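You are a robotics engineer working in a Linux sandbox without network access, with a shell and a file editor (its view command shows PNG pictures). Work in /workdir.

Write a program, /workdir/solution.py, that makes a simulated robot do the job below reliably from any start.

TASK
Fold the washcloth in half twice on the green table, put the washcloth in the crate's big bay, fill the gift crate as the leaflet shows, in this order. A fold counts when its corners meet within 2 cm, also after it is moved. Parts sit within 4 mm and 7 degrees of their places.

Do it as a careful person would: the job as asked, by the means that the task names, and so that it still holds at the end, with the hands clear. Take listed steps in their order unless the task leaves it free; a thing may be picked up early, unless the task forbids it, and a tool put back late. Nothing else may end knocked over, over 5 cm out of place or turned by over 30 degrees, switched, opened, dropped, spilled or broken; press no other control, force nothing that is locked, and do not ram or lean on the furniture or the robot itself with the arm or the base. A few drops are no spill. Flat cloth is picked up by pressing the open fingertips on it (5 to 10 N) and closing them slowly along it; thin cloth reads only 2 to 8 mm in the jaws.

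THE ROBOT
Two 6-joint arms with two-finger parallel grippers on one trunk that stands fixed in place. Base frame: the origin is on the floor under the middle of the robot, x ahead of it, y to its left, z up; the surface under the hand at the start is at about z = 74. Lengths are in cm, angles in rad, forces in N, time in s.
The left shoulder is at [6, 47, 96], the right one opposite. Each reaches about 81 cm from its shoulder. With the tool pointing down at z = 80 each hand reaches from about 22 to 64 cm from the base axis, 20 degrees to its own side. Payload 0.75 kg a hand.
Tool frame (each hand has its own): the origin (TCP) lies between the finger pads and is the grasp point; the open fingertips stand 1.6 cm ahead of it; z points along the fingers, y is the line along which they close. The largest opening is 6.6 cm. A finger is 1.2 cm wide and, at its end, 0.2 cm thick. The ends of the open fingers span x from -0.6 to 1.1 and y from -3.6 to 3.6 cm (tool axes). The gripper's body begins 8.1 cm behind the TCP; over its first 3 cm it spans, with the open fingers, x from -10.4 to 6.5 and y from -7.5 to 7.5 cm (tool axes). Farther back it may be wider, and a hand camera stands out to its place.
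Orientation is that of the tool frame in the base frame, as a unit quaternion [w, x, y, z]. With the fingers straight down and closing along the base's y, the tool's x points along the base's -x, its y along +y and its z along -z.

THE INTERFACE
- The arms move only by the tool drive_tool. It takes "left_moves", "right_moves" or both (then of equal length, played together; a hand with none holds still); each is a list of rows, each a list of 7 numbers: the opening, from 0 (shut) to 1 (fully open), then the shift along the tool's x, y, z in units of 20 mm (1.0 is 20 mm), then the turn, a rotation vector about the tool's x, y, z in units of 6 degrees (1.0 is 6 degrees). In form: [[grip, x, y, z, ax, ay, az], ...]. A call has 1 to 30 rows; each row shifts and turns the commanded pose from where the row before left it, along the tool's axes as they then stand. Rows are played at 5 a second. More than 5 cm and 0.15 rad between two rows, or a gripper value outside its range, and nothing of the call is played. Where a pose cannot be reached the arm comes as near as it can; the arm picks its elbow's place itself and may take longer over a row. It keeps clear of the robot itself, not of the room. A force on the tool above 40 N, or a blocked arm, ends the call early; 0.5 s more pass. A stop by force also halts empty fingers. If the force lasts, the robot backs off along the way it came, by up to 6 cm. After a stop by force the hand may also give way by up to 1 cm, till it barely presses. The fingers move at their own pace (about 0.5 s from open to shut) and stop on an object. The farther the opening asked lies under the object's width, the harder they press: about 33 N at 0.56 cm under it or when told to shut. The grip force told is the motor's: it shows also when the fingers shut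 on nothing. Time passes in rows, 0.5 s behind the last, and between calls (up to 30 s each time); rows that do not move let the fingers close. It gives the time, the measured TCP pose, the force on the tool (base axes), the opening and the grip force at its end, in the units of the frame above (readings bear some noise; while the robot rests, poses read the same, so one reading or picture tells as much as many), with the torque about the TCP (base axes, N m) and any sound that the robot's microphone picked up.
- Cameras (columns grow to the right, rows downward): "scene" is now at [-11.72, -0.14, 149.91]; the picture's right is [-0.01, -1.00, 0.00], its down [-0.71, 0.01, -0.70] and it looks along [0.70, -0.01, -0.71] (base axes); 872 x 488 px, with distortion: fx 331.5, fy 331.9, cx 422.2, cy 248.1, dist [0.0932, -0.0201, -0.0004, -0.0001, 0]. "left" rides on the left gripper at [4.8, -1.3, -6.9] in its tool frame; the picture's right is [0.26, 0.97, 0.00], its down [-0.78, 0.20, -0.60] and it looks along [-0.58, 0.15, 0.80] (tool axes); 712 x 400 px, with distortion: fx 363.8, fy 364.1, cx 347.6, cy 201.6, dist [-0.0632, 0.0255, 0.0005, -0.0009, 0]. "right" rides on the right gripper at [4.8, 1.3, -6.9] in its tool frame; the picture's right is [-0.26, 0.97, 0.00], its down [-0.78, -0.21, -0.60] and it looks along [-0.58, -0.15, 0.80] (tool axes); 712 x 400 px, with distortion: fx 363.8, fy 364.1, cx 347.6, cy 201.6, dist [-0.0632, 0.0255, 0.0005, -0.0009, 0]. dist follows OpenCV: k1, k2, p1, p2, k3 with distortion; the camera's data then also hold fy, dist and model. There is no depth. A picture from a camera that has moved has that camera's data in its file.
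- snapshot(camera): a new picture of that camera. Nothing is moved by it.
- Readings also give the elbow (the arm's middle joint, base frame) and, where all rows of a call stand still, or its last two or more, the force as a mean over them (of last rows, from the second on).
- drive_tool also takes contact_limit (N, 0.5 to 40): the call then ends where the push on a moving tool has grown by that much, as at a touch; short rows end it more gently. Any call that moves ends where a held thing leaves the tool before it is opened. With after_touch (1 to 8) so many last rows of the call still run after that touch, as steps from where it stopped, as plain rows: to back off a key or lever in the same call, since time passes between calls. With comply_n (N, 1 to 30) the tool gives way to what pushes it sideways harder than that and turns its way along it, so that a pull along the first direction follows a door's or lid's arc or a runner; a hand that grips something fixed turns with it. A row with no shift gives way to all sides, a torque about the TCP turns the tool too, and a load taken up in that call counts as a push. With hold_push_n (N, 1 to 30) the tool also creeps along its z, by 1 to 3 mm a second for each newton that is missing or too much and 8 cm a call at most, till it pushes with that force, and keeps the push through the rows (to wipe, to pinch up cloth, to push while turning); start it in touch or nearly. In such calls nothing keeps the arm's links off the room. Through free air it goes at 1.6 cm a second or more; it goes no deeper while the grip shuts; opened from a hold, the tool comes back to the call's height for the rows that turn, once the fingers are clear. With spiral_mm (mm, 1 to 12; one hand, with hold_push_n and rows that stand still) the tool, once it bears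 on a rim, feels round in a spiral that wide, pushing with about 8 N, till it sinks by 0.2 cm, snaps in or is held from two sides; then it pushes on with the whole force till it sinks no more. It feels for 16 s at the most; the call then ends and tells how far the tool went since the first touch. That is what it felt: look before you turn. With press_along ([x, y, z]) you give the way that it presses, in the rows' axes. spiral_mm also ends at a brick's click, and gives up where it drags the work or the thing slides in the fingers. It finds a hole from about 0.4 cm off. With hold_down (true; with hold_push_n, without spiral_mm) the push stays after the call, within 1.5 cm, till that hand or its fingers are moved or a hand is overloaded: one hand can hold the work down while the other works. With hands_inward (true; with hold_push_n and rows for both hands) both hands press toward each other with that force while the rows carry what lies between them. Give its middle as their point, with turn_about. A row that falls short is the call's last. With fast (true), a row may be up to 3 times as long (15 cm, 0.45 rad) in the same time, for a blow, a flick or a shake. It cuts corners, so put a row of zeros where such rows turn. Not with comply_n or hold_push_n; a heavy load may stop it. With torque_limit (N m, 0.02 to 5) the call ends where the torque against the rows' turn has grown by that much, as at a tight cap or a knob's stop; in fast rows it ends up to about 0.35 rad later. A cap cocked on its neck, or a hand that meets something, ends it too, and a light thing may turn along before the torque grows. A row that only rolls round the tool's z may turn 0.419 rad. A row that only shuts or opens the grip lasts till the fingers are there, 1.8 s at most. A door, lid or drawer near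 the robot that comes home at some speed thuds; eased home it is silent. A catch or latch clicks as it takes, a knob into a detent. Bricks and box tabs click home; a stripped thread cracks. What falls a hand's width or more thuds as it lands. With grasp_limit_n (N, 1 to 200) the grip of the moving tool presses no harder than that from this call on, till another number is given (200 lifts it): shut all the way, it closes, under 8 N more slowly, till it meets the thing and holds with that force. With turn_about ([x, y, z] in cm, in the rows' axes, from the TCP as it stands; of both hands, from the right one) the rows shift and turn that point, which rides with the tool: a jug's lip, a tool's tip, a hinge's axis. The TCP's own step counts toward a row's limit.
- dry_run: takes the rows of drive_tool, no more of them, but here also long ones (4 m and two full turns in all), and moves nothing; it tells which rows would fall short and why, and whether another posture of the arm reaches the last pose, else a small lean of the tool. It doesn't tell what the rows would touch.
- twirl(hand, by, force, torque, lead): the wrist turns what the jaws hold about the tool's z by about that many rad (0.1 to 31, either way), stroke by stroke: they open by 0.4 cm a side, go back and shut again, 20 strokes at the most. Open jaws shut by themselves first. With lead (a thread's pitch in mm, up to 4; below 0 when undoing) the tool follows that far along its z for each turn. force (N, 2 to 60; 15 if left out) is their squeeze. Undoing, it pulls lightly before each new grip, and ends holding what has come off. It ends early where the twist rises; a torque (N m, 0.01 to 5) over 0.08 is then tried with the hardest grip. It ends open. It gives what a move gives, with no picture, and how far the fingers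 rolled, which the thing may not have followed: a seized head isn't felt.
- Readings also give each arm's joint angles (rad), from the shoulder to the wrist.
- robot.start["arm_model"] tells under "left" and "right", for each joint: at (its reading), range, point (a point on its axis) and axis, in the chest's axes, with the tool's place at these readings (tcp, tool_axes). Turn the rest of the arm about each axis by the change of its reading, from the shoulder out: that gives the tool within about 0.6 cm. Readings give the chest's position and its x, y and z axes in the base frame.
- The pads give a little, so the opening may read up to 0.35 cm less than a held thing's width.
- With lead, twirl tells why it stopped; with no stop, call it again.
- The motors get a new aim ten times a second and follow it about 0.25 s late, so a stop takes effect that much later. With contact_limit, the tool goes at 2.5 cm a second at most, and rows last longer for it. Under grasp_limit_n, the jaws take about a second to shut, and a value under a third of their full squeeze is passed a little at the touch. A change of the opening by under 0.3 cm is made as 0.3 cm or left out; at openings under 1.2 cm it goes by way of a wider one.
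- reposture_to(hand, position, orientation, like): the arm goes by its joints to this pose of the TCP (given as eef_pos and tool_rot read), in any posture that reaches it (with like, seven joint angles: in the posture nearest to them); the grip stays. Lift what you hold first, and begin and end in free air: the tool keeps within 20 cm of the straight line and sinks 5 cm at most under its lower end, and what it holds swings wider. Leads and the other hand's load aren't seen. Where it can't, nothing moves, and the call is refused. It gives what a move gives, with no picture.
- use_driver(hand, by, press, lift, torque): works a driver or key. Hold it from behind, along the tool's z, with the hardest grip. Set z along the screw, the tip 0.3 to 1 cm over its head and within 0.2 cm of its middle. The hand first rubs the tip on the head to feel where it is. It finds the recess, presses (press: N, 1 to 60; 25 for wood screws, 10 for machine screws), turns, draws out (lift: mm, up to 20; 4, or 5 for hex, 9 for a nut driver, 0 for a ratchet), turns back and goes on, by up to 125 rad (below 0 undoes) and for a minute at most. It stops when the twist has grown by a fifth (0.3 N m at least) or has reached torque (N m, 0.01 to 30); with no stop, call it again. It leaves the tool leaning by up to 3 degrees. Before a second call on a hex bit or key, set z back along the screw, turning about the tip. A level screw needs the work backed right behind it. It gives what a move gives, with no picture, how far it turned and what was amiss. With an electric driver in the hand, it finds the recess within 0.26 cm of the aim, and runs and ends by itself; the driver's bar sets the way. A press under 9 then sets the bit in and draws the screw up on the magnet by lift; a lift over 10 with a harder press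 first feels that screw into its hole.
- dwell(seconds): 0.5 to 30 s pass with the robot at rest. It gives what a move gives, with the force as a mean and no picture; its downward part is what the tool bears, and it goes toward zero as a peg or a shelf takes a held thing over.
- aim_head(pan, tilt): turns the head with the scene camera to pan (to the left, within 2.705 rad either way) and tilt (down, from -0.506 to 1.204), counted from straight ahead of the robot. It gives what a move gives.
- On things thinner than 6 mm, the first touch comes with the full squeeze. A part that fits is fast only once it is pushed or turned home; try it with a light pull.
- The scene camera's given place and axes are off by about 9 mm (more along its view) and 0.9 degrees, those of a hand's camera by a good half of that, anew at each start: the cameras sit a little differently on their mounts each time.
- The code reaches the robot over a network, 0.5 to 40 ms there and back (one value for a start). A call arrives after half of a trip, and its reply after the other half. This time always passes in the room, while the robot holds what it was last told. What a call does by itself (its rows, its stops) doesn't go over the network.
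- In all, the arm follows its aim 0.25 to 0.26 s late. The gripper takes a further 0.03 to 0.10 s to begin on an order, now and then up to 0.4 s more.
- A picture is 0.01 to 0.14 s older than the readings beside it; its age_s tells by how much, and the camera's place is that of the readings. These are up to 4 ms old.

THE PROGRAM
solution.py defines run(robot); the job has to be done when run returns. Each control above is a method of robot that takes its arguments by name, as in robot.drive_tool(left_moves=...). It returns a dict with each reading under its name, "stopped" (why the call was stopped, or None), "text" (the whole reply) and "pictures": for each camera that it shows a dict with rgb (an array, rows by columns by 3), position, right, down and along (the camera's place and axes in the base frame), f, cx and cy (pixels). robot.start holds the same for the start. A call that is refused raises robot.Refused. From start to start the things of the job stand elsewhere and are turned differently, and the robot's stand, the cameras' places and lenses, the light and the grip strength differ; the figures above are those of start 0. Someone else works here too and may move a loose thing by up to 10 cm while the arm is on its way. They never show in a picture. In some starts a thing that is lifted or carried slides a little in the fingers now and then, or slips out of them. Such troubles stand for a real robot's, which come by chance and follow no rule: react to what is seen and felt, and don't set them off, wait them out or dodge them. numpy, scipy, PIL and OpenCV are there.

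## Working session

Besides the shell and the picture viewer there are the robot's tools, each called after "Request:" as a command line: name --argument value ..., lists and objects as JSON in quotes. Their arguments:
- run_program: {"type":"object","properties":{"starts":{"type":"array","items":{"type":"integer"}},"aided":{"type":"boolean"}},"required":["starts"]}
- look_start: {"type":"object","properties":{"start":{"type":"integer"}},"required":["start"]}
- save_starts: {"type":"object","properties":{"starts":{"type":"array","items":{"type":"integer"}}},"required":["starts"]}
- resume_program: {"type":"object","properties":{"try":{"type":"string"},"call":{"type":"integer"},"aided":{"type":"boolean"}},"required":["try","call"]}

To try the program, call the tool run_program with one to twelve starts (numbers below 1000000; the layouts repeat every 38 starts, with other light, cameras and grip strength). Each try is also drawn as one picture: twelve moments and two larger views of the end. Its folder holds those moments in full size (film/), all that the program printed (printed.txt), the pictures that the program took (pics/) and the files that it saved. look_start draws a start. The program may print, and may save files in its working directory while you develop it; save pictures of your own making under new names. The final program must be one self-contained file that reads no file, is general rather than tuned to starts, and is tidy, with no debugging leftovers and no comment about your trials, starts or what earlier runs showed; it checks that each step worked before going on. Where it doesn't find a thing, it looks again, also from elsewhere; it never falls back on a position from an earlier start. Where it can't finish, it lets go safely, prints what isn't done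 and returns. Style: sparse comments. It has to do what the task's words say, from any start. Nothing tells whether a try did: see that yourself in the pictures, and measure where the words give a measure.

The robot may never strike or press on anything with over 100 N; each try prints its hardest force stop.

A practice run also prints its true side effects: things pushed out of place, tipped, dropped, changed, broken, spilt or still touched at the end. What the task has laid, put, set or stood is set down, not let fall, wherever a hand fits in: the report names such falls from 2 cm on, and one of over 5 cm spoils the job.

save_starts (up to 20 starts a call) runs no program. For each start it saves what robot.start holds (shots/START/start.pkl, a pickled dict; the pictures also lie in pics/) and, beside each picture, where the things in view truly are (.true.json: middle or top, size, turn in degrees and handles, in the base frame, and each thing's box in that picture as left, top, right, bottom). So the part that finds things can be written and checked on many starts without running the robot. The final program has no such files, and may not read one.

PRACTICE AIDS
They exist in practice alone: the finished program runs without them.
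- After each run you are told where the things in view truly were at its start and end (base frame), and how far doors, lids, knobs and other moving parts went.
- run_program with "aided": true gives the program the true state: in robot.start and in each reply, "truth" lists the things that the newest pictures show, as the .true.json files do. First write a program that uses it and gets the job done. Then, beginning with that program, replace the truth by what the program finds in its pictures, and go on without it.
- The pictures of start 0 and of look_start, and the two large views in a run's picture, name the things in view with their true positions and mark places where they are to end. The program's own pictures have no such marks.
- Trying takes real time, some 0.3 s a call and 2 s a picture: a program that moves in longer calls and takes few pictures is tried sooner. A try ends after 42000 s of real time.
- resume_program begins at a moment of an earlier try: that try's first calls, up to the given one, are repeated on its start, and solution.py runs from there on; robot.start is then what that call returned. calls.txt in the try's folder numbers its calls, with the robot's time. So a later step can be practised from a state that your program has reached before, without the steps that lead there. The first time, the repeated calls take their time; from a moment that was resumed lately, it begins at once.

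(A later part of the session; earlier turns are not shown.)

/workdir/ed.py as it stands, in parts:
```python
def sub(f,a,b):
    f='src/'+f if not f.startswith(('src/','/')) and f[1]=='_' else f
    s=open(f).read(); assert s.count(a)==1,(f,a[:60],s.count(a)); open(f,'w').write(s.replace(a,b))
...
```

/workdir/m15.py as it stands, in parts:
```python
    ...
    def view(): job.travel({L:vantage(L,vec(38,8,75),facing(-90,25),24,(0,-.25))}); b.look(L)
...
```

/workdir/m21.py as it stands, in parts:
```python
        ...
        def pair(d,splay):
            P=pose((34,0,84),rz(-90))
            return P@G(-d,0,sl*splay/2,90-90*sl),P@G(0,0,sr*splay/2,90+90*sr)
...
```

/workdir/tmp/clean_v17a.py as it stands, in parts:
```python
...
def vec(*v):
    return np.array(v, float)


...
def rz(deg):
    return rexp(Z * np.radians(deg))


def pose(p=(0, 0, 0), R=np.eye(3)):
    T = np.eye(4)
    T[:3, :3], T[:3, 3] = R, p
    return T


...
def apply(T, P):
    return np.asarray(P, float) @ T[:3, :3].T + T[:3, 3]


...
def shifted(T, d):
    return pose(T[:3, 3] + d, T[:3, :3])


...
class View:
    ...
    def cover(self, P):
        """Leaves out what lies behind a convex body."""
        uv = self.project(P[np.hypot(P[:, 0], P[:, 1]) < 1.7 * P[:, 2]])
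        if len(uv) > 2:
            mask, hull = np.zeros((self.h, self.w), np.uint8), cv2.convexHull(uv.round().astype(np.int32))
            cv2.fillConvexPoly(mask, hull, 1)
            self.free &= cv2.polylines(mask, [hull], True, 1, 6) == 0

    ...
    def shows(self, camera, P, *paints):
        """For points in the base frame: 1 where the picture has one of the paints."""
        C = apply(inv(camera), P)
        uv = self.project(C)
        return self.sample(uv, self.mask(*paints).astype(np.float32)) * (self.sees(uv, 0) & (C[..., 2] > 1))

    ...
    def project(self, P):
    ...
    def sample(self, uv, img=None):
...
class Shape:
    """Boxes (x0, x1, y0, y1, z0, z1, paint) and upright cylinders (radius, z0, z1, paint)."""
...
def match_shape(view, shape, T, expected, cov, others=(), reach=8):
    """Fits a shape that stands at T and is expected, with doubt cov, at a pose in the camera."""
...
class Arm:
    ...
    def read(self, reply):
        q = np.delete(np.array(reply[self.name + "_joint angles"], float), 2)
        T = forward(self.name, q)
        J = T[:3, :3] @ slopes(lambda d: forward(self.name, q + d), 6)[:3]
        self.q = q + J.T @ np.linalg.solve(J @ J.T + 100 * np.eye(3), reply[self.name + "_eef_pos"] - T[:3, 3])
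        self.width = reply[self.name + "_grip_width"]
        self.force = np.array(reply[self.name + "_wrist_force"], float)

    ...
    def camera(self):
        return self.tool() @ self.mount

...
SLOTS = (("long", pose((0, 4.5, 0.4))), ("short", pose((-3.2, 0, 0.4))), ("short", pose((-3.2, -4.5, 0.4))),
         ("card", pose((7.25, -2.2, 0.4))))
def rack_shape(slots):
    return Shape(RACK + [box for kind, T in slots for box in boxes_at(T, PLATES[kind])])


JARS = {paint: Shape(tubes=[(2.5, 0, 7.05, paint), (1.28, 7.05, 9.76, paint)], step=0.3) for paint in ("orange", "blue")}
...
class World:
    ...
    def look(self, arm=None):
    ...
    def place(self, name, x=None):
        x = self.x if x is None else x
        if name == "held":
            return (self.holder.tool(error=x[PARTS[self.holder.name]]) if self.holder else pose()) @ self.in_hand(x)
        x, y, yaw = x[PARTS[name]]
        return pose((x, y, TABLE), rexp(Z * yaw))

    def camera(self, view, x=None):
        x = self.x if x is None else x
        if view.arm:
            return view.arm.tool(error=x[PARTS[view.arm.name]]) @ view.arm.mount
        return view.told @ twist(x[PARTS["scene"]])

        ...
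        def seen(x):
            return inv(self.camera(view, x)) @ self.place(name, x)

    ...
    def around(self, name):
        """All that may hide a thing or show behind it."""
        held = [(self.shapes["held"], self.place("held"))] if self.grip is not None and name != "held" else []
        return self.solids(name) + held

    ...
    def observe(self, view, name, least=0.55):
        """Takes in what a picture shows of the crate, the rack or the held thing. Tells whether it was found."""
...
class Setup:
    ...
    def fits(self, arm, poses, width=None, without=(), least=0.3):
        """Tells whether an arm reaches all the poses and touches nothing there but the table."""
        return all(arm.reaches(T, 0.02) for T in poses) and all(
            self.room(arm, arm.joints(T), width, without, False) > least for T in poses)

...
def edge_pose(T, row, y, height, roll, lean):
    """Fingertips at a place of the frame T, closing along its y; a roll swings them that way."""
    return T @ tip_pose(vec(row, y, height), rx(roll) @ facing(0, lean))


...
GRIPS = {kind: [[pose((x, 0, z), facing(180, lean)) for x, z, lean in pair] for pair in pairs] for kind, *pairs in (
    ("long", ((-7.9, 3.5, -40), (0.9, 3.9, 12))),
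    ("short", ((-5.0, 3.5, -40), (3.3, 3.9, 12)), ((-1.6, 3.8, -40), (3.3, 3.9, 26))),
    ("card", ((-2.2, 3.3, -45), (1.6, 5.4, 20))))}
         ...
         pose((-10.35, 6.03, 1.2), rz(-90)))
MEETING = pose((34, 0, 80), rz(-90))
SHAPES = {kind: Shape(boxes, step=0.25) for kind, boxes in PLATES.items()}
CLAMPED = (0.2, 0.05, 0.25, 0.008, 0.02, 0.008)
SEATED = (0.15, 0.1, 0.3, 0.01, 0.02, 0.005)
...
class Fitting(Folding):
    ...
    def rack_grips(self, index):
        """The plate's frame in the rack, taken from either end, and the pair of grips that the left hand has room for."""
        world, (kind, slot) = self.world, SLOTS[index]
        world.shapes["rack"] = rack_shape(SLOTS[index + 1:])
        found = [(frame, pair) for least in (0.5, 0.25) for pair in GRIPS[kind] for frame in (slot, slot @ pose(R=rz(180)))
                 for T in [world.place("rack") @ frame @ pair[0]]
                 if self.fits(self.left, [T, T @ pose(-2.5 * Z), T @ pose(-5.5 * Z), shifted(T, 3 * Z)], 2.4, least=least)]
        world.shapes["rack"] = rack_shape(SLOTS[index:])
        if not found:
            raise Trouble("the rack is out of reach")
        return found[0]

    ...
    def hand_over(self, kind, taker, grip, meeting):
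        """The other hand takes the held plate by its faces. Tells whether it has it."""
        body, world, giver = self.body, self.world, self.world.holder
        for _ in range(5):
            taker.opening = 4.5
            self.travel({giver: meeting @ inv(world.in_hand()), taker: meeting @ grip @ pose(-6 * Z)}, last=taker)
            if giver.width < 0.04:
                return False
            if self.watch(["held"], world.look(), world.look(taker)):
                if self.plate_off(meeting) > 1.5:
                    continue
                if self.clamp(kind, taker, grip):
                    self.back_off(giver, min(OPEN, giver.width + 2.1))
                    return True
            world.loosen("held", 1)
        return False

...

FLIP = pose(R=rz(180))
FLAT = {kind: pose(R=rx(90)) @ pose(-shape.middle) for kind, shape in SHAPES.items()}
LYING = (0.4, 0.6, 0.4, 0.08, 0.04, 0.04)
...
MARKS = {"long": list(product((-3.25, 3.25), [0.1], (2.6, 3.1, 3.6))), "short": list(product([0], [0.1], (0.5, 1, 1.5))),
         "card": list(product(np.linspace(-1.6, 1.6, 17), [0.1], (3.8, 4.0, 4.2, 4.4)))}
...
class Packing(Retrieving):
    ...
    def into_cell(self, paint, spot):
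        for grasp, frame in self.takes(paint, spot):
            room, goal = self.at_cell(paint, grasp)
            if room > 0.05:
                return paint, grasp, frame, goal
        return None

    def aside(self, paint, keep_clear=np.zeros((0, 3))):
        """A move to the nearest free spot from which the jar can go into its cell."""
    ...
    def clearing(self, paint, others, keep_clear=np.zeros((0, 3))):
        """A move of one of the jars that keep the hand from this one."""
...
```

```bash
cd /workdir && cat lint.py; sed -n '1358p;1799p;2087p' solution.py; awk 'length>120' solution.py | wc -l;  awk 'length>120 {print FILENAME": "FNR": "length": "$0}' src/*.py | grep -v "note("
```

```text
import ast,re,collections
s=open('solution.py').read(); t=ast.parse(s)
for f in ast.walk(t):
    if isinstance(f,ast.FunctionDef):
        st={n.id for n in ast.walk(f) if isinstance(n,ast.Name) and isinstance(n.ctx,ast.Store)}|{a.arg for a in f.args.args}
        ld={n.id for n in ast.walk(f) if isinstance(n,ast.Name) and isinstance(n.ctx,ast.Load)}
        u=st-ld-{'_','self'}
        if u: print('unused in',f.name,u)
words=collections.Counter(re.findall(r'\w+',s))
for n in ast.walk(t):
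    if isinstance(n,(ast.FunctionDef,ast.ClassDef)) and words[n.name]<2: print('never used',n.name)
for n in t.body:
    if isinstance(n,ast.Assign):
        for m in ast.walk(n.targets[0]):
            if isinstance(m,ast.Name) and words[m.id]<2: print('never used',m.id)
import builtins,symtable
g={x.get_name() for x in symtable.symtable(s,'s','exec').get_symbols() if x.is_assigned() or x.is_imported() or x.is_namespace()}|set(dir(builtins))
def walk(tb):
    for x in tb.get_symbols():
        if x.is_global() and x.is_referenced() and x.get_name() not in g: print('undefined',x.get_name(),tb.get_name())
    for c in tb.get_children(): walk(c)
walk(symtable.symtable(s,'s','exec'))
print('long lines',[(i+1,len(l)) for i,l in enumerate(s.splitlines()) if len(l)>125])
                p = vec(*(near + far) / 2 - arm.side * vec(0.25, inset) + (0.1, 0), 0.25 + 0.45 * np.sin(np.radians(lean - 5)))
    places = {"long": [(x, 0, 0, 4.2) for x in (-4.5, 4.5, -7.5, 7.5)], "short": [(x, 0, 0, 4.2) for x in (-2, 2, -4.5, 4.5)],
        return world.observe(world.look(self.right), "held") and np.linalg.norm((world.place("held") - frame)[:2, 3]) < within
19
src/c_robot.py: 191: 124:                 view.cover((C[:, None] + np.linspace(0, 1, 9)[:, None, None, None] * (C[None] - C[:, None])).reshape(-1, 3))
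src/d_world.py: 30: 121: JARS = {paint: Shape(tubes=[(2.5, 0, 7.05, paint), (1.28, 7.05, 9.76, paint)], step=0.3) for paint in ("orange", "blue")}
src/d_world.py: 47: 122:     return [c[:, 0].astype(float) for c in sorted(found, key=cv2.contourArea, reverse=True) if cv2.contourArea(c) > least]
src/d_world.py: 201: 124:         M, info, share = match_shape(view, self.shapes[name], self.place(name), seen(self.x), cov, self.around(name), reach)
src/f_cloth.py: 39: 124:     return [np.median(y[m]) if m.sum() > 3 else np.nan for m in (y < y.min(initial=99) + 0.8, y > y.max(initial=-99) - 0.8)]
src/f_cloth.py: 86: 122:     middles = [(y, (np.median(x[x < -4]) + np.median(x[x > 4])) / 2) for y, x in rows if (x < -4).any() and (x > 4).any()]
src/f_cloth.py: 113: 121:         warm = np.where(cv2.morphologyEx(mask, cv2.MORPH_CLOSE, np.ones((7, 7))) > 0, np.maximum(warm, level + 20), warm)
src/f_cloth.py: 147: 121:         way = [edge_pose(crate, 0, y, height, 0, 5) for y, height in ((0, 8), (0, 3.5), (-4.9, 3.5), (-1, 3.5), (-1, 8))]
src/f_cloth.py: 187: 127:                 p = vec(*(near + far) / 2 - arm.side * vec(0.25, inset) + (0.1, 0), 0.25 + 0.45 * np.sin(np.radians(lean - 5)))
src/g_plates.py: 46: 122:         """The plate's frame in the rack, taken from either end, and the pair of grips that the left hand has room for."""
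src/g_plates.py: 49: 123:         found = [(frame, pair) for least in (0.5, 0.25) for pair in GRIPS[kind] for frame in (slot, slot @ pose(R=rz(180)))
src/g_plates.py: 51: 123:                  if self.fits(self.left, [T, T @ pose(-2.5 * Z), T @ pose(-5.5 * Z), shifted(T, 3 * Z)], 2.4, least=least)]
src/g_plates.py: 229: 121: MARKS = {"long": list(product((-3.25, 3.25), [0.1], (2.6, 3.1, 3.6))), "short": list(product([0], [0.1], (0.5, 1, 1.5))),
src/g_plates.py: 257: 122:     rim = np.array([(x, y, 0) for x, y in product((-1, -0.7, -0.35, 0, 0.35, 0.7, 1), repeat=2) if 1 in (abs(x), abs(y))])
src/g_plates.py: 270: 126:     places = {"long": [(x, 0, 0, 4.2) for x in (-4.5, 4.5, -7.5, 7.5)], "short": [(x, 0, 0, 4.2) for x in (-2, 2, -4.5, 4.5)],
src/g_plates.py: 292: 125:             face, marks = (view.sample(view.project(apply(M, P))) for P in (0.7 * shape.P + 0.3 * shape.middle, MARKS[kind]))
src/h_jars.py: 88: 122:         move = self.into_cell(paint, self.world.jars[paint]) or self.aside(paint) or self.clearing(paint, self.world.jars)
src/h_jars.py: 104: 126:         return world.observe(world.look(self.right), "held") and np.linalg.norm((world.place("held") - frame)[:2, 3]) < within
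src/h_jars.py: 238: 123:         if goal is not None and view.shows(world.camera(view), apply(goal, [Z * JARS[paint].tubes[0][2]]), paint)[0] > 0.5:
```

```bash
cd /workdir && cat > tmp/e.py <<'EOF'
from ed import *
sub('c_robot.py', """                view.cover((C[:, None] + np.linspace(0, 1, 9)[:, None, None, None] * (C[None] - C[:, None])).reshape(-1, 3))
""", """                view.cover(np.linspace(C[:, None], C[None], 9).reshape(-1, 3))
""")
sub('d_world.py', """JARS = {paint: Shape(tubes=[(2.5, 0, 7.05, paint), (1.28, 7.05, 9.76, paint)], step=0.3) for paint in ("orange", "blue")}
""", """JARS = {paint: Shape(tubes=[(2.5, 0, 7.05, paint), (1.28, 7.05, 9.76, paint)], step=0.3)
        for paint in ("orange", "blue")}
""")
sub('d_world.py', """    return [c[:, 0].astype(float) for c in sorted(found, key=cv2.contourArea, reverse=True) if cv2.contourArea(c) > least]
""", """    found = sorted(found, key=cv2.contourArea, reverse=True)
    return [c[:, 0].astype(float) for c in found if cv2.contourArea(c) > least]
""")
sub('d_world.py', """        M, info, share = match_shape(view, self.shapes[name], self.place(name), seen(self.x), cov, self.around(name), reach)
""", """        M, info, share = match_shape(view, self.shapes[name], self.place(name), seen(self.x), cov,
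                                     self.around(name), reach)
""")
sub('f_cloth.py', """    return [np.median(y[m]) if m.sum() > 3 else np.nan for m in (y < y.min(initial=99) + 0.8, y > y.max(initial=-99) - 0.8)]
""", """    sides = y < y.min(initial=99) + 0.8, y > y.max(initial=-99) - 0.8
    return [np.median(y[m]) if m.sum() > 3 else np.nan for m in sides]
""")
sub('f_cloth.py', """    middles = [(y, (np.median(x[x < -4]) + np.median(x[x > 4])) / 2) for y, x in rows if (x < -4).any() and (x > 4).any()]
""", """    middles = [(y, (np.median(x[x < -4]) + np.median(x[x > 4])) / 2) for y, x in rows
               if (x < -4).any() and (x > 4).any()]
""")
sub('f_cloth.py', """        warm = np.where(cv2.morphologyEx(mask, cv2.MORPH_CLOSE, np.ones((7, 7))) > 0, np.maximum(warm, level + 20), warm)
""", """        solid = cv2.morphologyEx(mask, cv2.MORPH_CLOSE, np.ones((7, 7))) > 0
        warm = np.where(solid, np.maximum(warm, level + 20), warm)
""")
sub('f_cloth.py', """        way = [edge_pose(crate, 0, y, height, 0, 5) for y, height in ((0, 8), (0, 3.5), (-4.9, 3.5), (-1, 3.5), (-1, 8))]
""", """        way = [edge_pose(crate, 0, y, height, 0, 5)
               for y, height in ((0, 8), (0, 3.5), (-4.9, 3.5), (-1, 3.5), (-1, 8))]
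""")
sub('f_cloth.py', """                p = vec(*(near + far) / 2 - arm.side * vec(0.25, inset) + (0.1, 0), 0.25 + 0.45 * np.sin(np.radians(lean - 5)))
""", """                height = 0.25 + 0.45 * np.sin(np.radians(lean - 5))
                p = vec(*(near + far) / 2 - arm.side * vec(0.25, inset) + (0.1, 0), height)
""")
sub('g_plates.py', '''"""The plate's frame in the rack, taken from either end, and the pair of grips that the left hand has room for."""''',
 '''"""The plate's frame in the rack, from either end, and the pair of grips that the left hand has room for."""''')
sub('g_plates.py', """        world.shapes["rack"] = rack_shape(SLOTS[index + 1:])
        found = [(frame, pair) for least in (0.5, 0.25) for pair in GRIPS[kind] for frame in (slot, slot @ pose(R=rz(180)))
                 for T in [world.place("rack") @ frame @ pair[0]]
                 if self.fits(self.left, [T, T @ pose(-2.5 * Z), T @ pose(-5.5 * Z), shifted(T, 3 * Z)], 2.4, least=least)]
""", """
        def free(frame, grip, least):
            T = world.place("rack") @ frame @ grip
            return self.fits(self.left, [T, T @ pose(-2.5 * Z), T @ pose(-5.5 * Z), shifted(T, 3 * Z)], 2.4, least=least)

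        world.shapes["rack"] = rack_shape(SLOTS[index + 1:])
        found = [(frame, pair) for least, pair, frame in product((0.5, 0.25), GRIPS[kind], (slot, slot @ FLIP))
                 if free(frame, pair[0], least)]
""")
sub('g_plates.py', """            return self.fits(self.left, [T, T @ pose(-2.5 * Z), T @ pose(-5.5 * Z), shifted(T, 3 * Z)], 2.4, least=least)
""", """            way = T, T @ pose(-2.5 * Z), T @ pose(-5.5 * Z), shifted(T, 3 * Z)
            return self.fits(self.left, way, 2.4, least=least)
""")
sub('g_plates.py', """FLIP = pose(R=rz(180))
FLAT""", "FLAT")
sub('g_plates.py', """MEETING = pose((34, 0, 80), rz(-90))
""", """MEETING = pose((34, 0, 80), rz(-90))
FLIP = pose(R=rz(180))
""")
sub('g_plates.py', """MARKS = {"long": list(product((-3.25, 3.25), [0.1], (2.6, 3.1, 3.6))), "short": list(product([0], [0.1], (0.5, 1, 1.5))),
""", """MARKS = {"long": list(product((-3.25, 3.25), [0.1], (2.6, 3.1, 3.6))),
         "short": list(product([0], [0.1], (0.5, 1, 1.5))),
""")
sub('g_plates.py', """    rim = np.array([(x, y, 0) for x, y in product((-1, -0.7, -0.35, 0, 0.35, 0.7, 1), repeat=2) if 1 in (abs(x), abs(y))])
""", """    rim = np.array([(x, y, 0) for x, y in product((-1, -0.7, -0.35, 0, 0.35, 0.7, 1), repeat=2)
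                    if 1 in (abs(x), abs(y))])
""")
sub('g_plates.py', """    places = {"long": [(x, 0, 0, 4.2) for x in (-4.5, 4.5, -7.5, 7.5)], "short": [(x, 0, 0, 4.2) for x in (-2, 2, -4.5, 4.5)],
""", """    places = {"long": [(x, 0, 0, 4.2) for x in (-4.5, 4.5, -7.5, 7.5)],
              "short": [(x, 0, 0, 4.2) for x in (-2, 2, -4.5, 4.5)],
""")
sub('g_plates.py', """            face, marks = (view.sample(view.project(apply(M, P))) for P in (0.7 * shape.P + 0.3 * shape.middle, MARKS[kind]))
""", """            face, marks = (view.sample(view.project(apply(M, P)))
                           for P in (0.7 * shape.P + 0.3 * shape.middle, MARKS[kind]))
""")
sub('g_plates.py', """        body, world, giver = self.body, self.world, self.world.holder
""", """        world, giver = self.world, self.world.holder
""")
sub('h_jars.py', """        move = self.into_cell(paint, self.world.jars[paint]) or self.aside(paint) or self.clearing(paint, self.world.jars)
""", """        jars = self.world.jars
        move = self.into_cell(paint, jars[paint]) or self.aside(paint) or self.clearing(paint, jars)
""")
sub('h_jars.py', """        return world.observe(world.look(self.right), "held") and np.linalg.norm((world.place("held") - frame)[:2, 3]) < within
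""", """        seen = world.observe(world.look(self.right), "held")
        return seen and np.linalg.norm((world.place("held") - frame)[:2, 3]) < within
""")
sub('h_jars.py', """        if goal is not None and view.shows(world.camera(view), apply(goal, [Z * JARS[paint].tubes[0][2]]), paint)[0] > 0.5:
""", """        top = [Z * JARS[paint].tubes[0][2]]
        if goal is not None and view.shows(world.camera(view), apply(goal, top), paint)[0] > 0.5:
""")
EOF
python3 -c "exec(open('tmp/e.py').read())" && sed -i 's/len(l)>125/len(l)>120/' lint.py && ./build.sh && python3 lint.py && python3 -c "
import numpy as np
C=np.random.rand(9,3)
a=(C[:, None] + np.linspace(0, 1, 9)[:, None, None, None] * (C[None] - C[:, None])).reshape(-1, 3)
b=np.linspace(C[:, None], C[None], 9).reshape(-1, 3); print(abs(a-b).max())" && cp solution.py tmp/clean_v17a.py
```

```text
2302 solution.py
never used run
long lines []
0.0
```

Request:
run_program --starts '[741222,845228,108233,161811,458512,558186,761870,368711,36783,215726]' --aided false

```text
start 741222: the program ran to its end; ended at 509 s after 366 calls; force stops 0; side effects: none; picture: runs/103_start741222/film.png
truly, at the start (base frame, cm): washcloth middle [48.4, 6.7, 74.4], its own corners [[33.8, 21.7, 74.3], [33.2, -7.7, 74.3], [62.5, -8.0, 74.4], [63.6, 20.9, 74.3]], 99% lying open; green table top [65.5, -3.0, 74.0], turned -90.0 degrees; crate's big bay top [38.3, -23.3, 74.6], turned -90.0 degrees; long divider middle [39.2, 32.1, 76.5], turned -118.0 degrees; short divider middle [36.7, 37.0, 76.5], turned -118.0 degrees; short divider middle [32.7, 39.1, 76.5], turned -118.0 degrees; gift card middle [29.9, 28.9, 77.2], turned -118.0 degrees; bath oil bottle middle [67.5, -38.1, 78.9], turned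 -176.0 degrees; bath foam bottle middle [66.2, -24.2, 78.9], turned -124.0 degrees; bath salt jar middle [56.3, -16.7, 77.7], turned 2.0 degrees; body scrub jar middle [75.3, -43.6, 77.7], turned -17.0 degrees; body butter jar middle [53.8, -27.3, 77.2], turned -74.0 degrees; clay mask jar middle [58.2, -35.7, 77.2], turned 31.0 degrees; divider rack middle [35.2, 34.2, 74.7], turned -118.0 degrees; lane divider middle [61.0, -80.5, 76.9], turned -90.0 degrees; lane divider middle [61.0, -85.5, 76.9], turned -90.0 degrees
truly, at the end (base frame, cm): washcloth middle [40.3, -20.9, 75.9], its own corners [[47.1, -14.0, 75.0], [47.3, -15.3, 77.1], [47.3, -13.8, 77.3], [47.7, -13.8, 75.8]], 25% lying open; green table top [65.5, -3.0, 74.0], turned -90.0 degrees; crate's big bay top [38.4, -23.3, 74.6], turned -90.0 degrees; long divider middle [38.3, -40.1, 76.7], turned 180.0 degrees; short divider middle [41.5, -40.1, 76.7], turned -90.0 degrees; short divider middle [35.1, -40.1, 76.7], turned -91.0 degrees; gift card middle [28.1, -24.0, 78.0], turned -90.0 degrees; bath oil bottle middle [44.8, -36.7, 79.5], turned 130.0 degrees; bath foam bottle middle [44.5, -43.6, 79.5], turned -100.0 degrees; bath salt jar middle [38.4, -36.6, 78.3], turned 15.0 degrees; body scrub jar middle [38.4, -43.2, 78.3], turned 22.0 degrees; body butter jar middle [31.9, -36.8, 77.8], turned -55.0 degrees; clay mask jar middle [31.9, -43.3, 77.8], turned 63.0 degrees; divider rack middle [35.1, 34.2, 74.7], turned -118.0 degrees; gift crate middle [38.1, -30.0, 76.6], turned -90.0 degrees

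start 845228: the program ran to its end; ended at 500 s after 351 calls; force stops 0; side effects: none; picture: runs/103_start845228/film.png
truly, at the start (base frame, cm): washcloth middle [48.4, 6.8, 74.4], its own corners [[33.8, 21.8, 74.3], [33.2, -7.7, 74.3], [62.5, -8.0, 74.4], [63.6, 20.9, 74.3]], 99% lying open; green table top [65.5, -3.0, 74.0], turned -90.0 degrees; crate's big bay top [38.3, -23.3, 74.6], turned -90.0 degrees; long divider middle [39.1, 32.1, 76.5], turned -118.0 degrees; short divider middle [36.7, 37.1, 76.5], turned -118.0 degrees; short divider middle [32.7, 39.2, 76.5], turned -118.0 degrees; gift card middle [29.9, 28.9, 77.2], turned -118.0 degrees; bath oil bottle middle [67.5, -38.0, 78.9], turned -176.0 degrees; bath foam bottle middle [66.2, -24.1, 78.9], turned -124.0 degrees; bath salt jar middle [56.3, -16.6, 77.7], turned 2.0 degrees; body scrub jar middle [75.4, -43.5, 77.7], turned -17.0 degrees; body butter jar middle [53.8, -27.3, 77.2], turned -74.0 degrees; clay mask jar middle [58.2, -35.6, 77.2], turned 31.0 degrees; divider rack middle [35.2, 34.2, 74.7], turned -118.0 degrees; lane divider middle [61.0, -80.5, 76.9], turned -90.0 degrees; lane divider middle [61.0, -85.5, 76.9], turned -90.0 degrees
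truly, at the end (base frame, cm): washcloth middle [40.2, -21.3, 75.9], its own corners [[46.9, -13.9, 74.9], [47.1, -15.7, 76.8], [47.4, -14.5, 76.1], [47.6, -14.6, 75.5]], 24% lying open; green table top [65.5, -3.0, 74.0], turned -90.0 degrees; crate's big bay top [38.3, -23.3, 74.6], turned -90.0 degrees; long divider middle [38.4, -40.1, 76.7], turned 180.0 degrees; short divider middle [41.6, -40.1, 76.7], turned -90.0 degrees; short divider middle [35.1, -40.1, 76.7], turned -90.0 degrees; gift card middle [28.0, -24.0, 78.0], turned -90.0 degrees; bath oil bottle middle [44.9, -36.6, 79.5], turned 131.0 degrees; bath foam bottle middle [44.6, -43.7, 79.5], turned -102.0 degrees; bath salt jar middle [38.3, -36.9, 78.3], turned 15.0 degrees; body scrub jar middle [38.3, -43.4, 78.3], turned 25.0 degrees; body butter jar middle [31.8, -36.9, 77.8], turned -145.0 degrees; clay mask jar middle [31.7, -43.4, 77.8], turned -27.0 degrees; divider rack middle [35.0, 34.2, 74.7], turned -117.0 degrees; gift crate middle [38.0, -30.0, 76.6], turned -90.0 degrees

start 108233: the program ran to its end; ended at 494 s after 345 calls; force stops 0; side effects: none; picture: runs/103_start108233/film.png
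truly, at the start (base frame, cm): washcloth middle [52.3, 4.4, 74.4], its own corners [[37.0, 18.7, 74.3], [37.8, -10.8, 74.3], [67.1, -9.7, 74.4], [66.8, 19.2, 74.3]], 99% lying open; green table top [65.5, -3.0, 74.0], turned -90.0 degrees; crate's big bay top [38.3, -23.3, 74.6], turned -90.0 degrees; long divider middle [36.9, 36.1, 76.5], turned -105.0 degrees; short divider middle [33.4, 40.3, 76.5], turned -105.0 degrees; short divider middle [29.0, 41.5, 76.5], turned -105.0 degrees; gift card middle [28.6, 30.8, 77.2], turned -105.0 degrees; bath oil bottle middle [73.3, -49.4, 78.9], turned 125.0 degrees; bath foam bottle middle [61.6, -18.0, 78.9], turned -129.0 degrees; bath salt jar middle [66.3, -39.7, 77.7], turned -68.0 degrees; body scrub jar middle [55.2, -39.1, 77.7], turned -110.0 degrees; body butter jar middle [55.4, -27.1, 77.2], turned -136.0 degrees; clay mask jar middle [65.3, -30.4, 77.2], turned -25.0 degrees; gift crate middle [38.0, -30.0, 76.6], turned -90.0 degrees; divider rack middle [32.5, 37.2, 74.7], turned -105.0 degrees
truly, at the end (base frame, cm): washcloth middle [39.9, -20.5, 76.1], its own corners [[46.2, -13.9, 75.4], [46.8, -14.8, 77.9], [47.2, -14.3, 77.5], [46.9, -13.7, 77.4]], 24% lying open; green table top [65.5, -3.0, 74.0], turned -90.0 degrees; crate's big bay top [38.3, -23.3, 74.6], turned -90.0 degrees; long divider middle [38.3, -40.0, 76.7], turned -180.0 degrees; short divider middle [41.5, -40.0, 76.7], turned -90.0 degrees; short divider middle [35.1, -40.1, 76.7], turned -91.0 degrees; gift card middle [28.0, -24.0, 78.0], turned -90.0 degrees; bath oil bottle middle [44.8, -36.7, 79.5], turned 83.0 degrees; bath foam bottle middle [44.7, -43.5, 79.5], turned -111.0 degrees; bath salt jar middle [38.4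, -36.8, 78.3], turned -30.0 degrees; body scrub jar middle [38.4, -43.3, 78.3], turned -165.0 degrees; body butter jar middle [31.9, -36.7, 77.8], turned 158.0 degrees; clay mask jar middle [31.7, -43.3, 77.8], turned -85.0 degrees; divider rack middle [32.3, 37.3, 74.7], turned -105.0 degrees; gift crate middle [38.1, -30.0, 76.6], turned -90.0 degrees

start 161811: the program ran to its end; ended at 518 s after 357 calls; force stops 0; side effects: none; picture: runs/103_start161811/film.png
truly, at the start (base frame, cm): washcloth middle [44.1, 5.8, 74.4], its own corners [[30.1, 21.3, 74.3], [28.4, -8.0, 74.3], [57.6, -9.6, 74.4], [59.8, 19.3, 74.3]], 99% lying open; green table top [65.5, -3.0, 74.0], turned -90.0 degrees; crate's big bay top [38.3, -23.3, 74.6], turned -90.0 degrees; long divider middle [42.9, 42.4, 76.5], turned -65.0 degrees; short divider middle [37.5, 43.5, 76.5], turned -65.0 degrees; short divider middle [33.4, 41.6, 76.5], turned -65.0 degrees; gift card middle [39.8, 33.1, 77.2], turned -65.0 degrees; bath oil bottle middle [61.0, -46.8, 78.9], turned -48.0 degrees; bath foam bottle middle [70.5, -36.5, 78.9], turned 21.0 degrees; bath salt jar middle [56.8, -24.8, 77.7], turned 173.0 degrees; body scrub jar middle [59.0, -14.4, 77.7], turned -98.0 degrees; body butter jar middle [57.5, -37.5, 77.2], turned 106.0 degrees; clay mask jar middle [66.8, -24.6, 77.2], turned 41.0 degrees; gift crate middle [38.0, -30.0, 76.6], turned -90.0 degrees; divider rack middle [38.8, 40.6, 74.7], turned -65.0 degrees
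truly, at the end (base frame, cm): washcloth middle [40.4, -20.9, 75.9], its own corners [[47.3, -14.0, 74.9], [47.3, -14.8, 76.7], [47.5, -13.7, 76.1], [47.6, -13.8, 75.5]], 25% lying open; green table top [65.5, -3.0, 74.0], turned -90.0 degrees; crate's big bay top [38.5, -23.1, 74.6], turned -91.0 degrees; long divider middle [38.4, -39.9, 76.7], turned 179.0 degrees; short divider middle [41.6, -39.9, 76.7], turned -90.0 degrees; short divider middle [35.1, -39.8, 76.7], turned -91.0 degrees; gift card middle [28.2, -23.6, 78.0], turned -91.0 degrees; bath oil bottle middle [44.8, -36.5, 79.5], turned -5.0 degrees; bath foam bottle middle [44.7, -43.3, 79.5], turned 55.0 degrees; bath salt jar middle [38.5, -36.7, 78.3], turned -167.0 degrees; body scrub jar middle [38.4, -43.1, 78.3], turned -85.0 degrees; body butter jar middle [32.0, -36.5, 77.8], turned 50.0 degrees; clay mask jar middle [32.0, -43.1, 77.8], turned -25.0 degrees; divider rack middle [38.5, 40.4, 74.7], turned -64.0 degrees; gift crate middle [38.2, -29.8, 76.6], turned -91.0 degrees

start 458512: the program ran to its end; ended at 526 s after 370 calls; force stops 0; side effects: none; picture: runs/103_start458512/film.png
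truly, at the start (base frame, cm): washcloth middle [50.5, -4.3, 74.4], its own corners [[34.8, 9.6, 74.3], [36.4, -19.7, 74.3], [65.6, -18.0, 74.4], [64.6, 11.0, 74.3]], 99% lying open; green table top [65.5, -13.0, 74.0], turned -90.0 degrees; crate's big bay top [38.3, -33.3, 74.6], turned -90.0 degrees; long divider middle [44.8, 26.4, 76.5], turned -66.0 degrees; short divider middle [39.4, 27.5, 76.5], turned -66.0 degrees; short divider middle [35.3, 25.6, 76.5], turned -66.0 degrees; gift card middle [41.6, 17.1, 77.2], turned -66.0 degrees; bath oil bottle middle [69.8, -46.2, 78.9], turned -117.0 degrees; bath foam bottle middle [53.4, -24.4, 78.9], turned -78.0 degrees; bath salt jar middle [74.1, -35.9, 77.7], turned 129.0 degrees; body scrub jar middle [54.3, -49.1, 77.7], turned -89.0 degrees; body butter jar middle [64.6, -26.0, 77.2], turned -66.0 degrees; clay mask jar middle [62.9, -36.8, 77.2], turned -95.0 degrees; gift crate middle [38.0, -40.0, 76.6], turned -90.0 degrees; divider rack middle [40.7, 24.5, 74.7], turned -66.0 degrees
truly, at the end (base frame, cm): washcloth middle [40.2, -31.3, 75.9], its own corners [[47.4, -25.8, 74.9], [47.3, -25.4, 76.9], [47.5, -24.1, 76.2], [47.7, -24.4, 75.6]], 25% lying open; green table top [65.5, -13.0, 74.0], turned -90.0 degrees; crate's big bay top [38.4, -33.3, 74.6], turned -90.0 degrees; long divider middle [38.4, -50.1, 76.7], turned -180.0 degrees; short divider middle [41.6, -50.1, 76.7], turned -90.0 degrees; short divider middle [35.2, -50.2, 76.7], turned -90.0 degrees; gift card middle [28.0, -34.1, 78.0], turned -90.0 degrees; bath oil bottle middle [44.9, -46.9, 79.5], turned -74.0 degrees; bath foam bottle middle [45.0, -53.2, 79.5], turned -148.0 degrees; bath salt jar middle [38.4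, -46.8, 78.3], turned 75.0 degrees; body scrub jar middle [38.5, -53.4, 78.3], turned -131.0 degrees; body butter jar middle [32.0, -46.9, 77.8], turned -129.0 degrees; clay mask jar middle [31.9, -53.4, 77.8], turned -148.0 degrees; gift crate middle [38.1, -40.0, 76.6], turned -90.0 degrees; divider rack middle [40.6, 24.5, 74.7], turned -66.0 degrees

start 558186: the program ran to its end; ended at 507 s after 351 calls; force stops 0; side effects: none; picture: runs/103_start558186/film.png
truly, at the start (base frame, cm): washcloth middle [50.5, -4.3, 74.4], its own corners [[34.8, 9.6, 74.3], [36.4, -19.7, 74.3], [65.6, -18.0, 74.4], [64.6, 11.0, 74.3]], 99% lying open; green table top [65.5, -13.0, 74.0], turned -90.0 degrees; crate's big bay top [38.3, -33.3, 74.6], turned -90.0 degrees; long divider middle [44.8, 26.4, 76.5], turned -66.0 degrees; short divider middle [39.4, 27.5, 76.5], turned -66.0 degrees; short divider middle [35.3, 25.6, 76.5], turned -66.0 degrees; gift card middle [41.6, 17.1, 77.2], turned -66.0 degrees; bath oil bottle middle [69.8, -46.2, 78.9], turned -117.0 degrees; bath foam bottle middle [53.4, -24.4, 78.9], turned -78.0 degrees; bath salt jar middle [74.1, -35.9, 77.7], turned 129.0 degrees; body scrub jar middle [54.3, -49.1, 77.7], turned -89.0 degrees; body butter jar middle [64.6, -26.0, 77.2], turned -66.0 degrees; clay mask jar middle [62.9, -36.8, 77.2], turned -95.0 degrees; gift crate middle [38.0, -40.0, 76.6], turned -90.0 degrees; divider rack middle [40.7, 24.5, 74.7], turned -66.0 degrees
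truly, at the end (base frame, cm): washcloth middle [40.1, -32.4, 75.9], its own corners [[47.7, -27.2, 76.4], [46.8, -25.4, 77.0], [47.2, -26.3, 76.7], [45.8, -24.6, 75.4]], 25% lying open; green table top [65.5, -13.0, 74.0], turned -90.0 degrees; crate's big bay top [38.3, -33.3, 74.6], turned -90.0 degrees; long divider middle [38.4, -50.1, 76.7], turned 180.0 degrees; short divider middle [41.6, -50.1, 76.7], turned -90.0 degrees; short divider middle [35.2, -50.1, 76.7], turned -89.0 degrees; gift card middle [28.0, -34.0, 78.0], turned -90.0 degrees; bath oil bottle middle [45.0, -46.9, 79.5], turned -164.0 degrees; bath foam bottle middle [44.9, -53.3, 79.5], turned -149.0 degrees; bath salt jar middle [38.5, -46.7, 78.3], turned 75.0 degrees; body scrub jar middle [38.6, -53.5, 78.3], turned -131.0 degrees; body butter jar middle [32.0, -47.0, 77.8], turned -131.0 degrees; clay mask jar middle [31.7, -53.3, 77.8], turned -60.0 degrees; gift crate middle [38.1, -40.0, 76.6], turned -90.0 degrees; divider rack middle [40.7, 24.6, 74.7], turned -65.0 degrees

start 761870: the program ran to its end; ended at 511 s after 363 calls; force stops 0; side effects: none; picture: runs/103_start761870/film.png
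truly, at the start (base frame, cm): washcloth middle [43.4, 5.8, 74.4], its own corners [[28.1, 20.1, 74.3], [29.0, -9.3, 74.3], [58.2, -8.2, 74.4], [57.9, 20.7, 74.3]], 99% lying open; green table top [65.5, -3.0, 74.0], turned -90.0 degrees; crate's big bay top [38.3, -23.3, 74.6], turned -90.0 degrees; long divider middle [44.2, 35.7, 76.5], turned -120.0 degrees; short divider middle [41.9, 40.7, 76.5], turned -120.0 degrees; short divider middle [38.0, 42.9, 76.5], turned -120.0 degrees; gift card middle [34.8, 32.8, 77.2], turned -120.0 degrees; bath oil bottle middle [61.7, -36.9, 78.9], turned -88.0 degrees; bath foam bottle middle [65.6, -24.9, 78.9], turned 24.0 degrees; bath salt jar middle [69.8, -35.6, 77.7], turned 72.0 degrees; body scrub jar middle [53.9, -38.2, 77.7], turned -33.0 degrees; body butter jar middle [67.2, -45.0, 77.2], turned 36.0 degrees; clay mask jar middle [59.3, -13.4, 77.2], turned -96.0 degrees; gift crate middle [38.0, -30.0, 76.6], turned -90.0 degrees; divider rack middle [40.3, 37.9, 74.7], turned -120.0 degrees
truly, at the end (base frame, cm): washcloth middle [40.0, -20.8, 76.0], its own corners [[45.9, -13.8, 75.8], [47.6, -15.3, 77.1], [47.3, -13.9, 77.0], [47.3, -13.8, 76.4]], 24% lying open; green table top [65.5, -3.0, 74.0], turned -90.0 degrees; crate's big bay top [38.3, -23.3, 74.6], turned -90.0 degrees; long divider middle [38.4, -40.1, 76.7], turned 180.0 degrees; short divider middle [41.6, -40.2, 76.7], turned -91.0 degrees; short divider middle [35.2, -40.2, 76.7], turned -91.0 degrees; gift card middle [28.0, -24.1, 78.0], turned -90.0 degrees; bath oil bottle middle [44.7, -36.9, 79.5], turned -54.0 degrees; bath foam bottle middle [45.0, -43.5, 79.5], turned 53.0 degrees; bath salt jar middle [38.4, -36.8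, 78.3], turned 17.0 degrees; body scrub jar middle [38.6, -43.4, 78.3], turned -88.0 degrees; body butter jar middle [31.7, -37.0, 77.8], turned -10.0 degrees; clay mask jar middle [31.9, -43.2, 77.8], turned -173.0 degrees; divider rack middle [40.2, 37.9, 74.7], turned -120.0 degrees; gift crate middle [38.1, -30.0, 76.6], turned -90.0 degrees

start 368711: the program ran to its end; ended at 314 s after 218 calls; force stops 0; side effects: none; picture: runs/103_start368711/film.png
truly, at the start (base frame, cm): washcloth middle [39.1, -0.1, 74.4], its own corners [[24.8, 15.2, 74.3], [23.7, -14.2, 74.3], [52.9, -15.1, 74.4], [54.6, 13.8, 74.3]], 99% lying open; green table top [65.5, -8.0, 74.0], turned -90.0 degrees; crate's big bay top [38.3, -28.3, 74.6], turned -90.0 degrees; long divider middle [44.1, 36.7, 76.5], turned -89.0 degrees; short divider middle [39.5, 39.8, 76.5], turned -89.0 degrees; short divider middle [35.0, 39.8, 76.5], turned -89.0 degrees; gift card middle [37.5, 29.4, 77.2], turned -89.0 degrees; bath oil bottle middle [66.5, -39.5, 78.9], turned 171.0 degrees; bath foam bottle middle [57.2, -18.6, 78.9], turned -148.0 degrees; bath salt jar middle [54.0, -51.8, 77.7], turned -37.0 degrees; body scrub jar middle [58.2, -41.3, 77.7], turned -171.0 degrees; body butter jar middle [57.2, -31.4, 77.2], turned 154.0 degrees; clay mask jar middle [66.5, -27.9, 77.2], turned -107.0 degrees; gift crate middle [38.0, -35.0, 76.6], turned -90.0 degrees; divider rack middle [39.6, 36.6, 74.7], turned -89.0 degrees
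truly, at the end (base frame, cm): washcloth middle [40.5, -27.8, 75.9], its own corners [[47.7, -21.6, 74.9], [47.0, -21.2, 76.5], [47.7, -21.2, 75.9], [47.8, -21.2, 75.3]], 26% lying open; green table top [65.5, -8.0, 74.0], turned -90.0 degrees; crate's big bay top [38.5, -30.5, 74.6], turned -92.0 degrees; long divider middle [38.3, -43.0, 74.7], turned 178.0 degrees; short divider middle [50.5, -42.2, 76.1], turned -91.0 degrees; short divider middle [34.8, 39.7, 76.5], turned -89.0 degrees; gift card middle [37.4, 29.4, 77.2], turned -89.0 degrees; bath oil bottle middle [66.5, -39.5, 78.9], turned 171.0 degrees; bath foam bottle middle [57.2, -18.6, 78.9], turned -148.0 degrees; bath salt jar middle [54.0, -51.8, 77.7], turned -37.0 degrees; body scrub jar middle [58.2, -41.3, 77.7], turned -171.0 degrees; body butter jar middle [57.2, -31.4, 77.2], turned 154.0 degrees; clay mask jar middle [66.5, -27.9, 77.2], turned -107.0 degrees; gift crate middle [38.1, -37.2, 76.6], turned -92.0 degrees; divider rack middle [39.4, 36.6, 74.7], turned -89.0 degrees
Stopped: the short plate does not go in. Not done: the first short divider, the second short divider, the orange jar, the blue jar, the pink jar, the green jar, the white jar, the black jar, the gift card, clearing the hands.

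start 36783: the program ran to its end; ended at 512 s after 352 calls; force stops 0; side effects: none; picture: runs/103_start36783/film.png
truly, at the start (base frame, cm): washcloth middle [50.8, 3.9, 74.4], its own corners [[36.1, 18.9, 74.3], [35.7, -10.5, 74.3], [64.9, -10.8, 74.4], [65.9, 18.2, 74.3]], 98% lying open; green table top [65.5, -3.0, 74.0], turned -90.0 degrees; crate's big bay top [38.3, -23.3, 74.6], turned -90.0 degrees; long divider middle [46.0, 37.0, 76.5], turned -95.0 degrees; short divider middle [41.8, 40.6, 76.5], turned -95.0 degrees; short divider middle [37.3, 41.0, 76.5], turned -95.0 degrees; gift card middle [38.7, 30.4, 77.2], turned -95.0 degrees; bath oil bottle middle [53.9, -50.1, 78.9], turned -19.0 degrees; bath foam bottle middle [67.9, -11.6, 78.9], turned 15.0 degrees; bath salt jar middle [69.6, -43.3, 77.7], turned -5.0 degrees; body scrub jar middle [55.7, -19.5, 77.7], turned -147.0 degrees; body butter jar middle [62.9, -34.1, 77.2], turned 149.0 degrees; clay mask jar middle [65.0, -23.5, 77.2], turned 123.0 degrees; gift crate middle [38.0, -30.0, 76.6], turned -90.0 degrees; divider rack middle [41.5, 37.4, 74.7], turned -95.0 degrees
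truly, at the end (base frame, cm): washcloth middle [39.8, -20.6, 76.1], its own corners [[45.9, -13.9, 75.5], [45.7, -14.8, 78.1], [47.0, -14.4, 77.7], [47.0, -13.7, 77.7]], 25% lying open; green table top [65.5, -3.0, 74.0], turned -90.0 degrees; crate's big bay top [38.4, -23.2, 74.6], turned -90.0 degrees; long divider middle [38.3, -40.0, 76.7], turned 180.0 degrees; short divider middle [41.6, -40.0, 76.7], turned -90.0 degrees; short divider middle [35.2, -40.0, 76.7], turned -90.0 degrees; gift card middle [28.1, -23.9, 78.0], turned -90.0 degrees; bath oil bottle middle [44.9, -36.8, 79.5], turned 30.0 degrees; bath foam bottle middle [44.7, -43.6, 79.5], turned 30.0 degrees; bath salt jar middle [38.4, -36.9, 78.3], turned 36.0 degrees; body scrub jar middle [38.3, -43.2, 78.3], turned 139.0 degrees; body butter jar middle [31.8, -36.8, 77.8], turned -179.0 degrees; clay mask jar middle [31.8, -43.3, 77.8], turned 57.0 degrees; divider rack middle [41.4, 37.4, 74.7], turned -94.0 degrees; gift crate middle [38.1, -29.9, 76.6], turned -90.0 degrees

start 215726: the program ran to its end; ended at 525 s after 373 calls; force stops 0; side effects: none; picture: runs/103_start215726/film.png
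truly, at the start (base frame, cm): washcloth middle [48.6, 6.9, 74.4], its own corners [[33.4, 21.1, 74.3], [34.1, -8.1, 74.3], [63.3, -7.2, 74.4], [63.1, 21.8, 74.3]], 98% lying open; green table top [65.5, -3.0, 74.0], turned -90.0 degrees; crate's big bay top [38.3, -23.3, 74.6], turned -90.0 degrees; long divider middle [42.2, 31.2, 76.5], turned -108.0 degrees; short divider middle [38.9, 35.6, 76.5], turned -108.0 degrees; short divider middle [34.6, 37.0, 76.5], turned -108.0 degrees; gift card middle [33.6, 26.4, 77.2], turned -108.0 degrees; bath oil bottle middle [68.2, -17.7, 78.9], turned -158.0 degrees; bath foam bottle middle [60.1, -37.6, 78.9], turned 52.0 degrees; bath salt jar middle [54.5, -25.8, 77.7], turned -105.0 degrees; body scrub jar middle [79.7, -38.3, 77.7], turned 30.0 degrees; body butter jar middle [56.4, -52.3, 77.2], turned 41.0 degrees; clay mask jar middle [55.2, -18.2, 77.2], turned -180.0 degrees; gift crate middle [38.0, -30.0, 76.6], turned -90.0 degrees; divider rack middle [37.9, 32.6, 74.7], turned -108.0 degrees
truly, at the end (base frame, cm): washcloth middle [40.4, -22.0, 76.1], its own corners [[46.1, -15.0, 75.7], [46.6, -16.3, 77.4], [47.4, -15.1, 77.4], [47.0, -15.0, 76.7]], 24% lying open; green table top [65.5, -3.0, 74.0], turned -90.0 degrees; crate's big bay top [38.7, -24.4, 74.6], turned -91.0 degrees; long divider middle [38.4, -41.2, 76.7], turned 179.0 degrees; short divider middle [41.7, -41.3, 76.7], turned -90.0 degrees; short divider middle [35.2, -41.2, 76.7], turned -90.0 degrees; gift card middle [28.4, -25.1, 78.0], turned -90.0 degrees; bath oil bottle middle [44.9, -38.1, 79.5], turned 130.0 degrees; bath foam bottle middle [44.9, -44.3, 79.5], turned -4.0 degrees; bath salt jar middle [38.7, -37.8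, 78.3], turned -100.0 degrees; body scrub jar middle [38.5, -44.4, 78.3], turned 67.0 degrees; body butter jar middle [32.3, -37.8, 77.8], turned 100.0 degrees; clay mask jar middle [32.1, -44.5, 77.8], turned -167.0 degrees; divider rack middle [37.7, 32.7, 74.7], turned -107.0 degrees; gift crate middle [38.4, -31.1, 76.6], turned -91.0 degrees
```

```bash
cd /workdir
cat pics.py; ls runs/103_start368711/pics | grep png | tr '\n' ' '; echo; cut -c1-150 runs/103_start368711/calls.txt | sed -n 100,160p
```

```text
import sys,glob,cv2
from dev import grid
# pics.py run cols scale names...
run=sorted(glob.glob('runs/'+sys.argv[1]+'*'))[0]; n=int(sys.argv[2]); k=float(sys.argv[3])
fs=[]
for a in sys.argv[4:] or ['']:
    crop=None
    if ':' in a: a,c=a.split(':'); crop=list(map(int,c.split(',')))
    for f in sorted(glob.glob(f'{run}/{a}.png' if '/' in a else f'{run}/pics/*{a}*.png')): fs.append((f,crop))
ims=[]
for f,c in fs:
    im=cv2.imread(f)
    if c: im=im[c[1]:c[3],c[0]:c[2]]
    im=cv2.resize(im,None,fx=k,fy=k,interpolation=cv2.INTER_AREA if k<1 else cv2.INTER_CUBIC)
    cv2.putText(im,f.split('/')[-1][:-4],(3,14),0,.45,(0,0,255),1); ims.append(im)
grid(ims,n); print(len(ims))
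000_left.png 000_right.png 000_scene.png 005_left.png 006_right.png 008_scene.png 010_left.png 011_right.png 014_left.png 015_right.png 018_left.png 019_right.png 023_left.png 028_scene.png 029_scene.png 036_scene.png 045_scene.png 052_scene.png 053_scene.png 056_scene.png 064_scene.png 066_scene.png 071_scene.png 072_scene.png 077_scene.png 085_scene.png 086_scene.png 088_scene.png 092_scene.png 093_scene.png 095_left.png 104_scene.png 105_right.png 113_scene.png 114_right.png 124_scene.png 125_right.png 127_right.png 129_left.png 137_scene.png 138_right.png 146_scene.png 147_right.png 156_scene.png 157_right.png 161_scene.png 162_right.png 171_scene.png 172_right.png 176_scene.png 177_right.png 187_scene.png 188_right.png 192_scene.png 193_right.png 200_scene.png 201_right.png 205_scene.png 206_right.png 216_scene.png 217_right.png 221_scene.png 222_right.png 228_scene.png 229_right.png 233_scene.png 234_right.png 
100 159.3 s drive_tool
101 160.0 s drive_tool
102 160.7 s drive_tool
103 161.4 s drive_tool
104 162.2 s drive_tool
105 165.9 s drive_tool
106 166.7 s drive_tool
107 168.8 s drive_tool
108 168.8 s snapshot
109 168.9 s snapshot
110 171.5 s drive_tool
111 171.5 s snapshot
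112 175.1 s drive_tool
113 175.1 s snapshot
114 176.2 s drive_tool
115 177.5 s drive_tool
116 178.2 s drive_tool
117 179.6 s drive_tool
118 181.1 s drive_tool
119 184.7 s drive_tool
120 184.7 s snapshot
121 184.8 s snapshot
122 186.2 s drive_tool
123 187.5 s drive_tool
124 188.2 s drive_tool
125 189.6 s drive_tool
126 191.5 s drive_tool
127 196.0 s drive_tool
128 196.0 s snapshot
129 196.2 s snapshot
130 197.7 s drive_tool
131 198.4 s drive_tool
132 199.1 s drive_tool
133 199.8 s drive_tool
134 200.6 s drive_tool
135 205.1 s drive_tool
136 207.3 s drive_tool
137 207.3 s snapshot
138 207.4 s snapshot
139 210.1 s drive_tool
140 210.9 s reposture_to
141 211.6 s drive_tool
142 211.6 s snapshot
143 211.8 s snapshot
144 215.0 s drive_tool
145 215.7 s drive_tool
146 216.4 s drive_tool
147 217.2 s drive_tool
148 218.0 s drive_tool
149 222.5 s drive_tool
150 224.6 s drive_tool
151 224.6 s snapshot
152 224.8 s snapshot
153 229.3 s drive_tool
154 230.0 s reposture_to
155 231.0 s drive_tool
156 231.0 s snapshot
157 231.1 s snapshot
158 235.4 s drive_tool
159 236.1 s drive_tool
160 236.9 s drive_tool
```

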